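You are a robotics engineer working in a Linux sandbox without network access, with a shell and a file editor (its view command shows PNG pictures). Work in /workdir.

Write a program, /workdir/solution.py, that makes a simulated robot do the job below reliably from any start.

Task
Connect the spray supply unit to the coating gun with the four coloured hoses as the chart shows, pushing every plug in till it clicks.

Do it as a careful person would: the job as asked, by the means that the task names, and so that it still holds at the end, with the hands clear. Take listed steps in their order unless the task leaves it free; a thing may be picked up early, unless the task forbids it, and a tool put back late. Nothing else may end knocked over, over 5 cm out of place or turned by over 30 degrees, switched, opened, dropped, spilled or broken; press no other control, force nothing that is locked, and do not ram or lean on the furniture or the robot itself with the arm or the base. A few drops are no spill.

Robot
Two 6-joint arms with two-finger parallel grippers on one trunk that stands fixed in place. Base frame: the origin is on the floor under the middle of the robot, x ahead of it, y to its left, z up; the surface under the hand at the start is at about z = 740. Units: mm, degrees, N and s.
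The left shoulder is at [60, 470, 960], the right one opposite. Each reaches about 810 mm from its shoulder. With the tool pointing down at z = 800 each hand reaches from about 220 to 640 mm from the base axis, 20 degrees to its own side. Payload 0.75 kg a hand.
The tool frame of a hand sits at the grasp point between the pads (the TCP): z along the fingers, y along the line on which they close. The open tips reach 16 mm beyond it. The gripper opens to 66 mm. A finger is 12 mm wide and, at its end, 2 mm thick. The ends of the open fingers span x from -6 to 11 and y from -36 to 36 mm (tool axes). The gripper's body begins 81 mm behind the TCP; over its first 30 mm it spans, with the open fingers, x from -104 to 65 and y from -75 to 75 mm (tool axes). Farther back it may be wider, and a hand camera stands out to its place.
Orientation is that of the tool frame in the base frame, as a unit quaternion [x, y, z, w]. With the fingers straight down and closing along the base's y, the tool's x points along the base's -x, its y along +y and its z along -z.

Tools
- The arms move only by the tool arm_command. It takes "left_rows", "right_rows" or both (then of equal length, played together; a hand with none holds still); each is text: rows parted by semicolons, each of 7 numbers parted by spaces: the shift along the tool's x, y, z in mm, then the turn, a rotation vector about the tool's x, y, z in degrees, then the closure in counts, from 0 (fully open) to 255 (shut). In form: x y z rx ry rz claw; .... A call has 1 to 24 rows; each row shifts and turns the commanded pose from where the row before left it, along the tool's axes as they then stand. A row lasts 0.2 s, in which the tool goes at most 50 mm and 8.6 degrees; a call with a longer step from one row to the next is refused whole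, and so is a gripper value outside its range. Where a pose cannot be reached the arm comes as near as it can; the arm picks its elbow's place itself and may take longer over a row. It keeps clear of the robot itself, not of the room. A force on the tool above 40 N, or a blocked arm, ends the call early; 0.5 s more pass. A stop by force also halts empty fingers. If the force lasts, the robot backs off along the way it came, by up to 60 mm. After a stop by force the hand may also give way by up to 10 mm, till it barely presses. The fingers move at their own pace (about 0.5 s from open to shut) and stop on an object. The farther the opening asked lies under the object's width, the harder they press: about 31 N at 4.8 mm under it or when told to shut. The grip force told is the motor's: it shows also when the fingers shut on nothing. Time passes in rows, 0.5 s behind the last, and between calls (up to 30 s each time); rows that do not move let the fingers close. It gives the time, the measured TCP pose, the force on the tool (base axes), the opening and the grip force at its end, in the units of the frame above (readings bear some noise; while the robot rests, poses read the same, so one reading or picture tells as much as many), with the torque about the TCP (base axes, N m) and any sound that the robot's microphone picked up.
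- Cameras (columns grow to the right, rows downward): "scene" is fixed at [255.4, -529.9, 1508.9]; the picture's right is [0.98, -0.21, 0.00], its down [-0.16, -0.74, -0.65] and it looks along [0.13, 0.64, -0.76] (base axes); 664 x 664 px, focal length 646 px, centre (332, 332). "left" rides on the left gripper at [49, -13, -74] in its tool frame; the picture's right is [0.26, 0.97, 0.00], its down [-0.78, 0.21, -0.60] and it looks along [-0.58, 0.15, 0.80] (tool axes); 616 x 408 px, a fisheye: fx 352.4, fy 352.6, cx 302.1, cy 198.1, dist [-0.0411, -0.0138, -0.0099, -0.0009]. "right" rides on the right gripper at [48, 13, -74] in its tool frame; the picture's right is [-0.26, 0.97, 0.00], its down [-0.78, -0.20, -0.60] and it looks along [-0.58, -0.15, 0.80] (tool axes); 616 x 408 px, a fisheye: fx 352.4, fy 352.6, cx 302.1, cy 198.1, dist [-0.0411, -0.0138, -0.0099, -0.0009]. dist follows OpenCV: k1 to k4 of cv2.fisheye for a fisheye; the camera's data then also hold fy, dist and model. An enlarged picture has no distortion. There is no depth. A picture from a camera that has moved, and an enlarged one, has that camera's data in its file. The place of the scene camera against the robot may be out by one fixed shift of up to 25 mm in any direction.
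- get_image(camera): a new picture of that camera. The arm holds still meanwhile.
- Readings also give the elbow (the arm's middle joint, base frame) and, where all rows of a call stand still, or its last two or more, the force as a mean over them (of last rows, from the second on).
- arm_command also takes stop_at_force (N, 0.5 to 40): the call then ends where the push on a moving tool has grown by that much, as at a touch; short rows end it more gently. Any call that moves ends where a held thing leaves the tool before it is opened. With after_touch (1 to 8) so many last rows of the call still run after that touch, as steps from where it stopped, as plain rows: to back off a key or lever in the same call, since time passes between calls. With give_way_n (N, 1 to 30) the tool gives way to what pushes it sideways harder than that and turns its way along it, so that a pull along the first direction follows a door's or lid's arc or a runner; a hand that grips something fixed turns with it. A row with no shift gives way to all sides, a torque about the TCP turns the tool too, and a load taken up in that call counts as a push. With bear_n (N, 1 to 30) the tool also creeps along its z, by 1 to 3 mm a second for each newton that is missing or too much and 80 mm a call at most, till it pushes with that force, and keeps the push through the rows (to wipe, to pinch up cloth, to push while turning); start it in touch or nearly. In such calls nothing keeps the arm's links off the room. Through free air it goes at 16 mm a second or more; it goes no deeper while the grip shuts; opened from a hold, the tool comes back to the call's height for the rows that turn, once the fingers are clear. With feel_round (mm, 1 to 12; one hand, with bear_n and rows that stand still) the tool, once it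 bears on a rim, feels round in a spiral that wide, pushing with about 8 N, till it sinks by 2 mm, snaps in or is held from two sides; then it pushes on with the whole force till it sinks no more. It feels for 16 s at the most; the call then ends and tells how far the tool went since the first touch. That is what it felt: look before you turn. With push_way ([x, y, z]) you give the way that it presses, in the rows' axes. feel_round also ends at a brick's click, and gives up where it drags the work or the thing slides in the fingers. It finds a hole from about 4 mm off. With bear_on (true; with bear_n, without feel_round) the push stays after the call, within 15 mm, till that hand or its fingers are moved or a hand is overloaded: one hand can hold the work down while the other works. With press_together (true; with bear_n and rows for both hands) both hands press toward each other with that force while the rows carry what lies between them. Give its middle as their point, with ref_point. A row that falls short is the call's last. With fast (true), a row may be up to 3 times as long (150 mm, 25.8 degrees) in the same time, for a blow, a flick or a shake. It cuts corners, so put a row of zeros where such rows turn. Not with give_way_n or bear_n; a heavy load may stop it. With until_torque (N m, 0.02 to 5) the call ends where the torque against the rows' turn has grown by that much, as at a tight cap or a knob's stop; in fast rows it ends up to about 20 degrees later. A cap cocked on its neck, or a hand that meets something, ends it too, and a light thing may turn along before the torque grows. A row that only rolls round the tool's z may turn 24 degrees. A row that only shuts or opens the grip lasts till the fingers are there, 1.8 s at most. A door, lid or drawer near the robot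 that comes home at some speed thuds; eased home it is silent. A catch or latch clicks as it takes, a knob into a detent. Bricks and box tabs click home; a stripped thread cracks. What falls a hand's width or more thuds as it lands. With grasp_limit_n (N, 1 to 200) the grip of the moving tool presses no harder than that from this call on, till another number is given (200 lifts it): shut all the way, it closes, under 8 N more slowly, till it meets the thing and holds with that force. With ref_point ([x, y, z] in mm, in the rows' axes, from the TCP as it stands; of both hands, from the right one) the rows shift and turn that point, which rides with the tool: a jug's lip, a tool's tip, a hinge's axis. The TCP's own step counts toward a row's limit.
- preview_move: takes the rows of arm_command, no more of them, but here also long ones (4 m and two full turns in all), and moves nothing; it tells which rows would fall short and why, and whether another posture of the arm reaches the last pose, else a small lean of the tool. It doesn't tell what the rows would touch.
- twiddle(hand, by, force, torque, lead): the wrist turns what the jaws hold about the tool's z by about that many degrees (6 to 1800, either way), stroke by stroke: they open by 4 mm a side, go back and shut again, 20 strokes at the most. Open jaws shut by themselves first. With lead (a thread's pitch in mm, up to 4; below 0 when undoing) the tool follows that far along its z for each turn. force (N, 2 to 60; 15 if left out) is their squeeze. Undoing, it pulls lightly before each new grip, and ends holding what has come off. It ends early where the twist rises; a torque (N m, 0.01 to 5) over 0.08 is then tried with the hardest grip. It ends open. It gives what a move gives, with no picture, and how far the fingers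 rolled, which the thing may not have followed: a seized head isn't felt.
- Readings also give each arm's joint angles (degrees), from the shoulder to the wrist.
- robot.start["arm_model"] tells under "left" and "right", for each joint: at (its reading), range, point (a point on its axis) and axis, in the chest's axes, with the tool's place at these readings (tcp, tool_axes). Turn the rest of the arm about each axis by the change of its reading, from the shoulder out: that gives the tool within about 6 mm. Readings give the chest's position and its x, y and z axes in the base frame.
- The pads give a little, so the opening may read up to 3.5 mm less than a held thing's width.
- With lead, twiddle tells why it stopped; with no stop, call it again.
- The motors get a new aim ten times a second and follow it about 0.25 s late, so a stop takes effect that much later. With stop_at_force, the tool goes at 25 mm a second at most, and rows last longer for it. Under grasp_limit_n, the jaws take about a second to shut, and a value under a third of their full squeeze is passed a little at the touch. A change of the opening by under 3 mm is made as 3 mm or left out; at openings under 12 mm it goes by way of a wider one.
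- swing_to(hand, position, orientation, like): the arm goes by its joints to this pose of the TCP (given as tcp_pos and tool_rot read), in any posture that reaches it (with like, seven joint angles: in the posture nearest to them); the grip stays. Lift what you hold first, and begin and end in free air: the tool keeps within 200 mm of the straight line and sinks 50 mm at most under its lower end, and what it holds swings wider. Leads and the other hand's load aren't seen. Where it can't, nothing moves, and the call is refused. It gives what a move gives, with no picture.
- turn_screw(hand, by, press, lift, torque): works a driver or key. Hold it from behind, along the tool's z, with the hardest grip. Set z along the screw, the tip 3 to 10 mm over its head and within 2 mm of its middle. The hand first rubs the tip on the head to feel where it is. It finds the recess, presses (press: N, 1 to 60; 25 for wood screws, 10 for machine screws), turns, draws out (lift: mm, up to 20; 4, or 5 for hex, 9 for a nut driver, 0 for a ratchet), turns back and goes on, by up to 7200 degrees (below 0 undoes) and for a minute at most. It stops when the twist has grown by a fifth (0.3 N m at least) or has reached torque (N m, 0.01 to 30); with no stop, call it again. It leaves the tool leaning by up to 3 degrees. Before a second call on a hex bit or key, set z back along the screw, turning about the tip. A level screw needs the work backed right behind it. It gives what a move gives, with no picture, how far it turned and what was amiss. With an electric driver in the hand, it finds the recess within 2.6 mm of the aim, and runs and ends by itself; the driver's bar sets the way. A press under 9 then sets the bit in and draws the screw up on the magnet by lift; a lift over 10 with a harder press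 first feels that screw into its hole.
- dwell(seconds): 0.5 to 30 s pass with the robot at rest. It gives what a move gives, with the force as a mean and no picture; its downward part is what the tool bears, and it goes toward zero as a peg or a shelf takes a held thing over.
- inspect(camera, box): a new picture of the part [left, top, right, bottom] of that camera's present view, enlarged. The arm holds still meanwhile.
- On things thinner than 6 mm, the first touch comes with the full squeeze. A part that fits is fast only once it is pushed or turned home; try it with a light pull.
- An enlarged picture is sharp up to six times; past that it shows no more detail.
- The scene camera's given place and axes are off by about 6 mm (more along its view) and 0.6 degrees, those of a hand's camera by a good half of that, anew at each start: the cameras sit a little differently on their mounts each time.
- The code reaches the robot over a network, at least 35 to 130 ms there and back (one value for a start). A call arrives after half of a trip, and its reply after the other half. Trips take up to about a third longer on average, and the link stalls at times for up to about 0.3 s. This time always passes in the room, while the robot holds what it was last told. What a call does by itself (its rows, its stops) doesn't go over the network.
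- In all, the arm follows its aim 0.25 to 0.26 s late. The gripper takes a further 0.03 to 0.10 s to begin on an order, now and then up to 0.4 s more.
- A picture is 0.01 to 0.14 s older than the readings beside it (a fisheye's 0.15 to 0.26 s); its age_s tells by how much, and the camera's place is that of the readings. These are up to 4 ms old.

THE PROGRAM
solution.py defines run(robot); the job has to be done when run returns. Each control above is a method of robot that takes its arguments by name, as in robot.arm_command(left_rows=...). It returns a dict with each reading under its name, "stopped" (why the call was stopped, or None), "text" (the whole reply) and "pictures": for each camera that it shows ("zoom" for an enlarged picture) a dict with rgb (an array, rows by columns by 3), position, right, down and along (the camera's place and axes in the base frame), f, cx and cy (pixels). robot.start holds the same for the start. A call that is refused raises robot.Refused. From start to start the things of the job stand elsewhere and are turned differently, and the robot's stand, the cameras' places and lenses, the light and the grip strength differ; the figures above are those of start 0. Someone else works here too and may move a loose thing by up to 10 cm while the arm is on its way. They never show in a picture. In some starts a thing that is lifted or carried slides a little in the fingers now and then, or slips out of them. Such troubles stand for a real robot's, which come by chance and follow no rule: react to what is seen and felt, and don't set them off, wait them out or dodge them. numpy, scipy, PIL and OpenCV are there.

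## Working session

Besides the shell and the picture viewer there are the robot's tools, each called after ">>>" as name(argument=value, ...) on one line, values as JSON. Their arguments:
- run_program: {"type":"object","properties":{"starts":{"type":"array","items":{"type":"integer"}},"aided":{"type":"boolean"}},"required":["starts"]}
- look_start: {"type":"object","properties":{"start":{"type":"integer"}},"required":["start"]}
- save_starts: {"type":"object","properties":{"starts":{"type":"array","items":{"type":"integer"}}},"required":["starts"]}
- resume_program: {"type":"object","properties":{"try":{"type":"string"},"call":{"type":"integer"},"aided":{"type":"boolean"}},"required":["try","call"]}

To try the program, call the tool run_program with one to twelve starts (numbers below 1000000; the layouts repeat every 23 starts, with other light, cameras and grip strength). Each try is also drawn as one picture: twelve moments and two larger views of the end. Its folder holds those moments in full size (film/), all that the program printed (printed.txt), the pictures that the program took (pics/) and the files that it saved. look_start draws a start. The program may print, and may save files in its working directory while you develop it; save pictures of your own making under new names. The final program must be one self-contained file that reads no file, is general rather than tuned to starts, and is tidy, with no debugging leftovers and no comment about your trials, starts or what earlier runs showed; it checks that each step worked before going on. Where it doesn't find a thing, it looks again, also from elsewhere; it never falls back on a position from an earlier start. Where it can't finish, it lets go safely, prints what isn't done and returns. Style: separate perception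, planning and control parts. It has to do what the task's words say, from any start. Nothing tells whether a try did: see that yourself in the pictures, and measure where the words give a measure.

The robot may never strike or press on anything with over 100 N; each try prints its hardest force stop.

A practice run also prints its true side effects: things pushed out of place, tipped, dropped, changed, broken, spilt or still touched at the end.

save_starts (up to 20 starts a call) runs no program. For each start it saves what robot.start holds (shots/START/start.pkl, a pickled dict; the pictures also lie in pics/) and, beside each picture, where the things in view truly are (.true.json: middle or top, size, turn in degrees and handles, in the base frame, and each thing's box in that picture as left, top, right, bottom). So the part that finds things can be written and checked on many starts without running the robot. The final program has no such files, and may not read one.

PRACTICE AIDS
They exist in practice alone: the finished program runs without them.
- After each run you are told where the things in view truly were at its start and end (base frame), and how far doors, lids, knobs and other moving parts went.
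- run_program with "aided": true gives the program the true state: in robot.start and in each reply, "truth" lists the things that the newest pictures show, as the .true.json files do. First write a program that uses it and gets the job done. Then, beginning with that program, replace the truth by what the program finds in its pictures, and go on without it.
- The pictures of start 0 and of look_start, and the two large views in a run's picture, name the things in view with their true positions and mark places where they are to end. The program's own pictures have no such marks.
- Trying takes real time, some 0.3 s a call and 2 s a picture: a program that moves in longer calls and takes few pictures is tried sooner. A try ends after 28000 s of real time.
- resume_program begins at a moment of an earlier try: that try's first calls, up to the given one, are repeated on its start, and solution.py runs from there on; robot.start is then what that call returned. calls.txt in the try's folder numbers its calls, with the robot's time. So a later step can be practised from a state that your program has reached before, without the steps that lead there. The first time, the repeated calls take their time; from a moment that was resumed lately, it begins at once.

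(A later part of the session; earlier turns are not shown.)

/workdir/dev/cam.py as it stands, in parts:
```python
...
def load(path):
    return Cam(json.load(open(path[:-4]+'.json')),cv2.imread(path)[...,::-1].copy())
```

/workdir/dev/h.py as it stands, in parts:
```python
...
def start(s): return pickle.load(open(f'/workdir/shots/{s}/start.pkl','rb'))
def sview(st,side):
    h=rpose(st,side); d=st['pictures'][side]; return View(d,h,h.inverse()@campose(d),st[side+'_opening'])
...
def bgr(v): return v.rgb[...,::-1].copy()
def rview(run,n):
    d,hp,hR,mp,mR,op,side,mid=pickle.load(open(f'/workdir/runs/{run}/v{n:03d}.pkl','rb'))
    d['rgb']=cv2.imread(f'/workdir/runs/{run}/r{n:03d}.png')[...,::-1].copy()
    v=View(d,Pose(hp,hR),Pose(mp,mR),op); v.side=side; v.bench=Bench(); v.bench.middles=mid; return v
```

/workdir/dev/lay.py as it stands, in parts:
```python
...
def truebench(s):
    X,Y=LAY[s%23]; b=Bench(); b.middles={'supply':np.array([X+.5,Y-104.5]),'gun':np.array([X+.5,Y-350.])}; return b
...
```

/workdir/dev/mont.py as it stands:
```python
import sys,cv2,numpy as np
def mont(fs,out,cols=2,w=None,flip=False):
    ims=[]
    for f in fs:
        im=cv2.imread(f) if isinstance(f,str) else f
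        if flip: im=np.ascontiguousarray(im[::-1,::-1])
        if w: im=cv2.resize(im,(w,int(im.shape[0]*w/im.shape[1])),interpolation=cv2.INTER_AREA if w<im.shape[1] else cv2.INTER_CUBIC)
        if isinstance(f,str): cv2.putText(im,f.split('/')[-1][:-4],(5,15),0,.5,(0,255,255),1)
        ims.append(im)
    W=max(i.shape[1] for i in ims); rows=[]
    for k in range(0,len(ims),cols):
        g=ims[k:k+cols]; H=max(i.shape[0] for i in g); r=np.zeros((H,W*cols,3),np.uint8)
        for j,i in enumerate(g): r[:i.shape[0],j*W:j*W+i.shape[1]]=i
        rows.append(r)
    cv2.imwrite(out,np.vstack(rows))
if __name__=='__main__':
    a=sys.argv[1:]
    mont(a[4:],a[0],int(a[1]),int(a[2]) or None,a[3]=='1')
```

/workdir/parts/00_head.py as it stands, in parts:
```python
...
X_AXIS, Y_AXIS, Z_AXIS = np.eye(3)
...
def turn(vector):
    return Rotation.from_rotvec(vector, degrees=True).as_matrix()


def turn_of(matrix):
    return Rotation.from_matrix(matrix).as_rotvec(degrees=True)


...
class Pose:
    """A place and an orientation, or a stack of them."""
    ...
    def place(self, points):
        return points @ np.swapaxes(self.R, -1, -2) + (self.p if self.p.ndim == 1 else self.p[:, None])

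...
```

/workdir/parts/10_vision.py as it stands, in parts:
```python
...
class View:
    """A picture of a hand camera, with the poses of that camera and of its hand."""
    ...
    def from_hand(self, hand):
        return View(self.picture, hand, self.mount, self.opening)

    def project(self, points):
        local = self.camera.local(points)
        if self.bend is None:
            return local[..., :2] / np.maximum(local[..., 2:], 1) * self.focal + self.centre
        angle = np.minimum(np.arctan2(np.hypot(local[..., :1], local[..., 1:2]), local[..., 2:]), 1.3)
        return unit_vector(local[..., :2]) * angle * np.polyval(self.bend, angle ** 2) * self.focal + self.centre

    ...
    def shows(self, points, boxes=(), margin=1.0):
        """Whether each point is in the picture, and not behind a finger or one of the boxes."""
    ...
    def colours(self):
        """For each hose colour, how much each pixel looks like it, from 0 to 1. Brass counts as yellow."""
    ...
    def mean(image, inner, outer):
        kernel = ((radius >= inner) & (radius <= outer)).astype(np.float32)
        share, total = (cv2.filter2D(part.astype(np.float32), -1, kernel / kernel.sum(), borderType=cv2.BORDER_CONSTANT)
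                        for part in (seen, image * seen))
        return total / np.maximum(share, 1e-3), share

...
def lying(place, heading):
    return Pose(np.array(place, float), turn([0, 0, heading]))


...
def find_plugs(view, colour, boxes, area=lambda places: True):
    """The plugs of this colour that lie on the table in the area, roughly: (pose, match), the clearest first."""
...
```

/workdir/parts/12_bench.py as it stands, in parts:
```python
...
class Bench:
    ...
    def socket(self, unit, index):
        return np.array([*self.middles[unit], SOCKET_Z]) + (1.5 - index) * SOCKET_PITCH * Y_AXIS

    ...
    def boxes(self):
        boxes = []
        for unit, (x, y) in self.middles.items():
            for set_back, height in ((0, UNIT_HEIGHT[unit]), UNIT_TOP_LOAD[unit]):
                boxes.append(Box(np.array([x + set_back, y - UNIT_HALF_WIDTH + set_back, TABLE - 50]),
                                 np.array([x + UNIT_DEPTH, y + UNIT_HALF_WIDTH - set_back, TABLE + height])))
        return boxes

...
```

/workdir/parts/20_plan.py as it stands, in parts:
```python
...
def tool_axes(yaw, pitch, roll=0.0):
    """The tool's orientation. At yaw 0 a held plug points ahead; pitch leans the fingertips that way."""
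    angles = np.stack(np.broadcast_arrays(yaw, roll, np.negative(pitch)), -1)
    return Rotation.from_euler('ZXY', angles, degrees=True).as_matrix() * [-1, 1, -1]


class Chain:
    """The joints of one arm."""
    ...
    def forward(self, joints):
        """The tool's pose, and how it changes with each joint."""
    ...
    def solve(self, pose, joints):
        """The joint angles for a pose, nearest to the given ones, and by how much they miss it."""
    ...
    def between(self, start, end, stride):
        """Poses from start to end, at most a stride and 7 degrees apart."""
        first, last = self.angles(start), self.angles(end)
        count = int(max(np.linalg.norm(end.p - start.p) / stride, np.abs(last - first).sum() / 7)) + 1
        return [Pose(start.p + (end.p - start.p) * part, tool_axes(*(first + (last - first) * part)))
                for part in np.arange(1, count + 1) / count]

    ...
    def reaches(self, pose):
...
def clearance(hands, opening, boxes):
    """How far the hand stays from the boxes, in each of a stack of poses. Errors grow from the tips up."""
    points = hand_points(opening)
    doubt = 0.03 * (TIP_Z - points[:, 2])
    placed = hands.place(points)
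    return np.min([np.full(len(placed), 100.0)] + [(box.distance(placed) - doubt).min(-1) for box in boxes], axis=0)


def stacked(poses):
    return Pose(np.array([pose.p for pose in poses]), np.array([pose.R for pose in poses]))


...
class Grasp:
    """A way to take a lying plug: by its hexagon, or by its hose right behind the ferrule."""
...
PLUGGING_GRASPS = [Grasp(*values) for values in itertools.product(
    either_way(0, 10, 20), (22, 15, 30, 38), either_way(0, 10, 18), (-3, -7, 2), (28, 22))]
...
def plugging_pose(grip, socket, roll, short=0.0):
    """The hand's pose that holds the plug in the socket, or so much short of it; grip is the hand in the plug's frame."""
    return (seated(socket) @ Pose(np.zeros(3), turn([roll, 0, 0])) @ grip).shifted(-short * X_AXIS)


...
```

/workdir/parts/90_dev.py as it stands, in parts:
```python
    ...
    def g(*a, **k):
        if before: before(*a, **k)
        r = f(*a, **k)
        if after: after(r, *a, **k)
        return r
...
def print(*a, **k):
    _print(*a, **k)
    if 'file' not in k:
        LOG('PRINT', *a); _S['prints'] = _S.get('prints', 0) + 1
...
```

```bash
cd /workdir/dev; cat > obsv.py <<'E'
from lay import *
def ik(c,p):
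    q=c.rest
    for w in c.between(c.tool,p,1e3)[::-3][::-1]: q,m=c.solve(w,q)
    return q
SIG=np.r_[1.2,.8,1.2,3.5,2,2.5,1.5,1.5,2,.35,.35,.35,100,100]
def analyse(s,side,views,pr=True):
    st=start(s); c=Chain(st,side); b=truebench(s); v0=sview(st,side); u='supply' if side=='left' else 'gun'
    S=np.array([b.socket(u,i) for i in range(4)]); I=np.diag(SIG**-2.); used=[]
    def cam(q,x,n=0): return c.forward(q+x[:6]+n)[0]@Pose(x[6:9])
    for d,pitch,yaw,roll in views:
        R=tool_axes(yaw*c.outward,pitch,roll*c.outward); h=Pose(S.mean(0)-R@v0.mount.place(d*Z_AXIS),R)
        if not c.reaches(h) or clearance(stacked([h]),66,b.boxes())<15: used.append('x'); continue
        q=ik(c,h); seen=v0.from_hand(h).shows(S,margin=4); used.append(int(seen.sum()))
        def f(x,n=0):
            return View(v0.picture,cam(q,x,n),v0.mount@Pose(np.zeros(3),turn(x[9:12])),66).project(S[seen]+[*x[12:],0]).ravel()
        z=np.zeros(14); J=np.array([(f(e*.01)-f(z))/.01 for e in np.eye(14)]).T; N=np.array([(f(z,e*.01)-f(z))/.01 for e in np.eye(6)]).T
        C=N@N.T*.1**2+np.eye(len(J))*.4**2; I=I+J.T@np.linalg.solve(C,J)
    P=np.linalg.inv(I); out=[]
    for h in (plugging_pose(PLUGGING_GRASPS[0].hand if 0 else Grasp(0,22,0,-3,28).hand,S[2],0),Pose(np.array([S[0,0]-150,S[0,1]+(100 if side=='left' else -250),760]),tool_axes(90*c.outward,22))):
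        q=ik(c,h); g=lambda x:np.r_[cam(q,x).p-[*x[12:],0],turn_of(cam(q,x).R@h.R.T)]
        J=np.array([(g(e*.01)-g(np.zeros(14)))/.01 for e in np.eye(14)]).T; out.append(np.sqrt(np.diag(J@P@J.T)).round(1))
    print(s,side[0],used,*out)
if __name__=='__main__':
  for V in ([(340,0,0,0),(250,28,0,0)],[(340,0,0,0),(190,25,0,0)],[(340,0,0,0),(190,25,0,0),(220,15,45,0)],[(340,0,0,0),(190,25,0,0),(220,15,45,0),(220,15,-45,0)],[(340,0,0,0),(190,25,0,0),(230,0,65,0),(220,15,-45,0)],[(340,-15,0,0),(190,30,0,0),(230,0,65,0),(230,0,-65,0),(300,15,0,0)]):
    print(V)
    for s in (2,13,11):
        for side in ('left','right'): analyse(s,side,V)
E
python3 obsv.py
```

```text
[(340, 0, 0, 0), (250, 28, 0, 0)]
2 l [4, 4] [1.4 2.9 1.9 0.4 0.3 0.6] [3.3 3.3 1.8 0.4 0.3 0.5]
2 r [4, 3] [1.8 2.8 1.7 0.5 0.4 0.6] [3.6 3.4 1.7 0.5 0.4 0.6]
13 l [4, 4] [1.3 2.9 2.  0.4 0.4 0.5] [3.2 3.5 1.9 0.4 0.3 0.5]
13 r ['x', 3] [2.8 5.4 4.6 1.  1.4 1.4] [5.4 6.3 4.5 1.4 1.4 1.2]
11 l [4, 4] [1.3 2.9 1.9 0.4 0.4 0.5] [3.2 3.5 2.  0.4 0.4 0.5]
11 r ['x', 4] [2.1 4.5 4.6 0.8 1.5 1.1] [4.8 4.6 4.6 1.  1.4 0.8]
[(340, 0, 0, 0), (190, 25, 0, 0)]
2 l [4, 2] [1.6 2.2 1.6 0.6 0.4 0.7] [3.8 3.5 1.8 0.5 0.4 0.7]
2 r [4, 2] [1.8 2.  1.5 0.6 0.5 0.8] [3.8 3.5 1.8 0.6 0.5 0.8]
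13 l [4, 2] [1.6 2.1 1.6 0.5 0.5 0.6] [3.7 3.6 1.9 0.5 0.5 0.6]
13 r ['x', 2] [2.3 4.2 3.5 1.3 1.6 2. ] [4.8 5.8 4.1 1.8 1.6 1.6]
11 l [4, 2] [1.7 2.1 1.6 0.5 0.5 0.6] [3.7 3.6 1.9 0.4 0.5 0.6]
11 r ['x', 'x'] [100.9 101.   12.4   3.1   3.    2.7] [100.9 100.8   8.3   2.7   2.7   3.4]
[(340, 0, 0, 0), (190, 25, 0, 0), (220, 15, 45, 0)]
2 l [4, 2, 4] [1.3 1.3 1.4 0.4 0.3 0.4] [3.2 1.9 1.3 0.3 0.3 0.4]
2 r [4, 2, 'x'] [1.8 2.  1.5 0.6 0.5 0.8] [3.8 3.5 1.8 0.6 0.5 0.8]
13 l [4, 2, 4] [1.2 1.3 1.4 0.4 0.3 0.4] [3.2 2.  1.4 0.3 0.4 0.4]
13 r ['x', 2, 'x'] [2.3 4.2 3.5 1.3 1.6 2. ] [4.8 5.8 4.1 1.8 1.6 1.6]
11 l [4, 2, 4] [1.3 1.3 1.4 0.4 0.4 0.4] [3.3 2.  1.4 0.3 0.4 0.4]
11 r ['x', 'x', 'x'] [100.9 101.   12.4   3.1   3.    2.7] [100.9 100.8   8.3   2.7   2.7   3.4]
[(340, 0, 0, 0), (190, 25, 0, 0), (220, 15, 45, 0), (220, 15, -45, 0)]
2 l [4, 2, 4, 3] [1.  1.1 1.2 0.3 0.3 0.4] [3.  1.7 1.3 0.3 0.3 0.4]
2 r [4, 2, 'x', 3] [1.4 1.4 1.3 0.4 0.4 0.5] [3.3 2.5 1.7 0.3 0.4 0.5]
13 l [4, 2, 4, 3] [1.  1.  1.2 0.3 0.3 0.4] [3.  1.8 1.3 0.2 0.3 0.4]
13 r ['x', 2, 'x', 3] [1.9 1.9 2.  0.4 1.  0.6] [4.4 3.2 2.7 0.5 0.9 0.6]
11 l [4, 2, 4, 3] [1.  1.  1.2 0.3 0.3 0.4] [3.1 1.8 1.3 0.2 0.3 0.4]
11 r ['x', 'x', 'x', 3] [5.  2.7 4.4 0.8 2.1 1.5] [6.2 4.1 5.1 1.1 2.1 1. ]
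[(340, 0, 0, 0), (190, 25, 0, 0), (230, 0, 65, 0), (220, 15, -45, 0)]
2 l [4, 2, 4, 3] [1.  1.  1.3 0.3 0.2 0.4] [2.9 1.8 1.3 0.3 0.3 0.4]
2 r [4, 2, 'x', 3] [1.4 1.4 1.3 0.4 0.4 0.5] [3.3 2.5 1.7 0.3 0.4 0.5]
13 l [4, 2, 4, 3] [1.  1.  1.3 0.3 0.3 0.4] [3.  1.8 1.2 0.2 0.3 0.4]
13 r ['x', 2, 'x', 3] [1.9 1.9 2.  0.4 1.  0.6] [4.4 3.2 2.7 0.5 0.9 0.6]
11 l [4, 2, 'x', 3] [1.3 1.3 1.5 0.4 0.3 0.5] [3.5 2.7 1.6 0.3 0.4 0.5]
11 r ['x', 'x', 'x', 3] [5.  2.7 4.4 0.8 2.1 1.5] [6.2 4.1 5.1 1.1 2.1 1. ]
[(340, -15, 0, 0), (190, 30, 0, 0), (230, 0, 65, 0), (230, 0, -65, 0), (300, 15, 0, 0)]
2 l [4, 2, 4, 4, 4] [0.9 1.  1.2 0.3 0.2 0.4] [2.5 1.6 1.1 0.2 0.3 0.4]
2 r ['x', 2, 'x', 4, 4] [1.4 1.4 1.3 0.4 0.3 0.5] [3.2 2.8 1.6 0.3 0.4 0.5]
13 l [4, 2, 4, 4, 4] [0.9 1.  1.2 0.3 0.2 0.4] [2.5 1.6 1.1 0.2 0.3 0.4]
13 r ['x', 2, 'x', 4, 4] [1.4 1.4 1.4 0.4 0.4 0.5] [3.2 3.  1.7 0.4 0.4 0.5]
11 l ['x', 2, 'x', 4, 4] [1.2 1.4 1.5 0.3 0.3 0.4] [3.3 2.6 1.6 0.3 0.4 0.4]
11 r ['x', 2, 'x', 'x', 'x'] [1.9 4.7 3.9 1.3 1.7 2.2] [4.6 6.  4.2 1.8 1.6 1.7]
```

```bash
cd /workdir; python3 dev/mont.py tmp/m.jpg 3 500 0 runs/015_start{2,6,10}/v003.jpg runs/015_start{2,6,10}/v005.jpg runs/015_start{2,6,10}/v010.jpg  runs/015_start{1,14,21}/v005.jpg; python3 - <<'E'
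import json,glob
for s in range(23):
    for f in glob.glob(f'/workdir/shots/{s}/pics/*scene*.true.json'):
        for o in json.load(open(f))['things']:
            if 'chart' in o['name']: print(s,o['centre'],o['yaw'],o.get('tilt'),o.get('size'),end=' | ')
E
```

```text
1 [722.0, 65.0, 885.0] -86.0 0 [420.0, 178.0, 290.0] | 2 [679.0, 51.0, 885.0] -90.0 0 [420.0, 178.0, 290.0] | 5 [694.0, 102.0, 885.0] -99.0 0 [420.0, 178.0, 290.0] | 7 [717.0, 28.0, 885.0] -87.0 0 [420.0, 178.0, 290.0] | 14 [678.0, 85.0, 885.0] -98.0 0 [420.0, 178.0, 290.0] | 19 [711.0, -33.0, 885.0] -92.0 0 [420.0, 178.0, 290.0] | 
```

View /workdir/tmp/m.jpg

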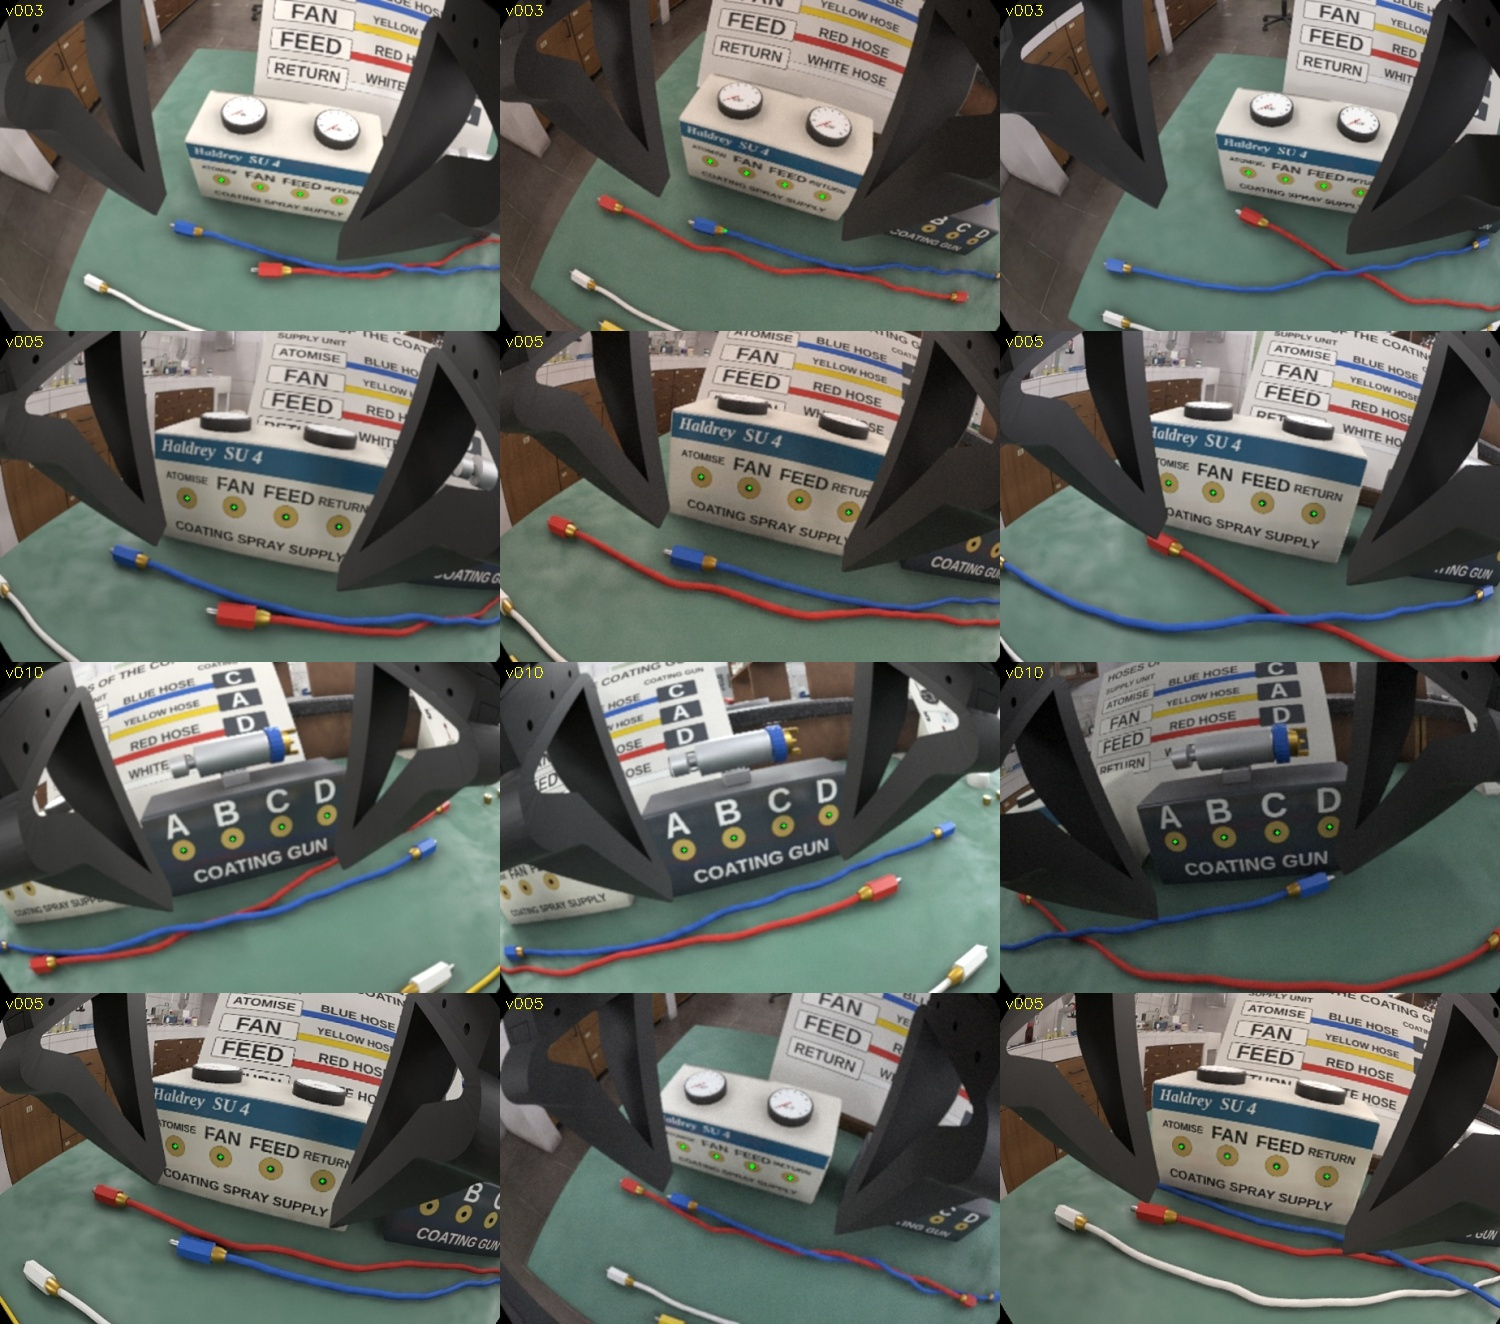

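```bash
cd /workdir/dev; cat > t1.py <<'E'
from lay import *
v=rview('015_start13',43); b=v.bench
print(find_plugs(v,'red',b.boxes()))
p=lying([390,329,749],94); px=v.project(p.p); print(px, v.rgb[int(px[1])-6:int(px[1])+7:3,int(px[0])-6:int(px[0])+7:3].reshape(-1,3).tolist())
ims=[bgr(v)]+[cv2.cvtColor((v.colours[c]*255).astype(np.uint8),8) for c in ('red','white','yellow')]
mont([i[::-1,::-1].copy() for i in ims],'/workdir/tmp/m.jpg',2,500)
E
python3 t1.py
```

```text
[]
[291.71 116.02] [[88, 115, 107], [87, 112, 105], [85, 109, 101], [80, 102, 95], [75, 95, 89], [88, 114, 107], [86, 112, 104], [83, 106, 100], [79, 101, 95], [75, 96, 91], [88, 113, 106], [86, 111, 104], [83, 108, 102], [80, 103, 96], [78, 96, 91], [87, 113, 106], [86, 111, 103], [82, 106, 99], [81, 104, 98], [93, 95, 89], [88, 115, 106], [86, 112, 104], [82, 106, 100], [84, 103, 96], [121, 88, 82]]
```

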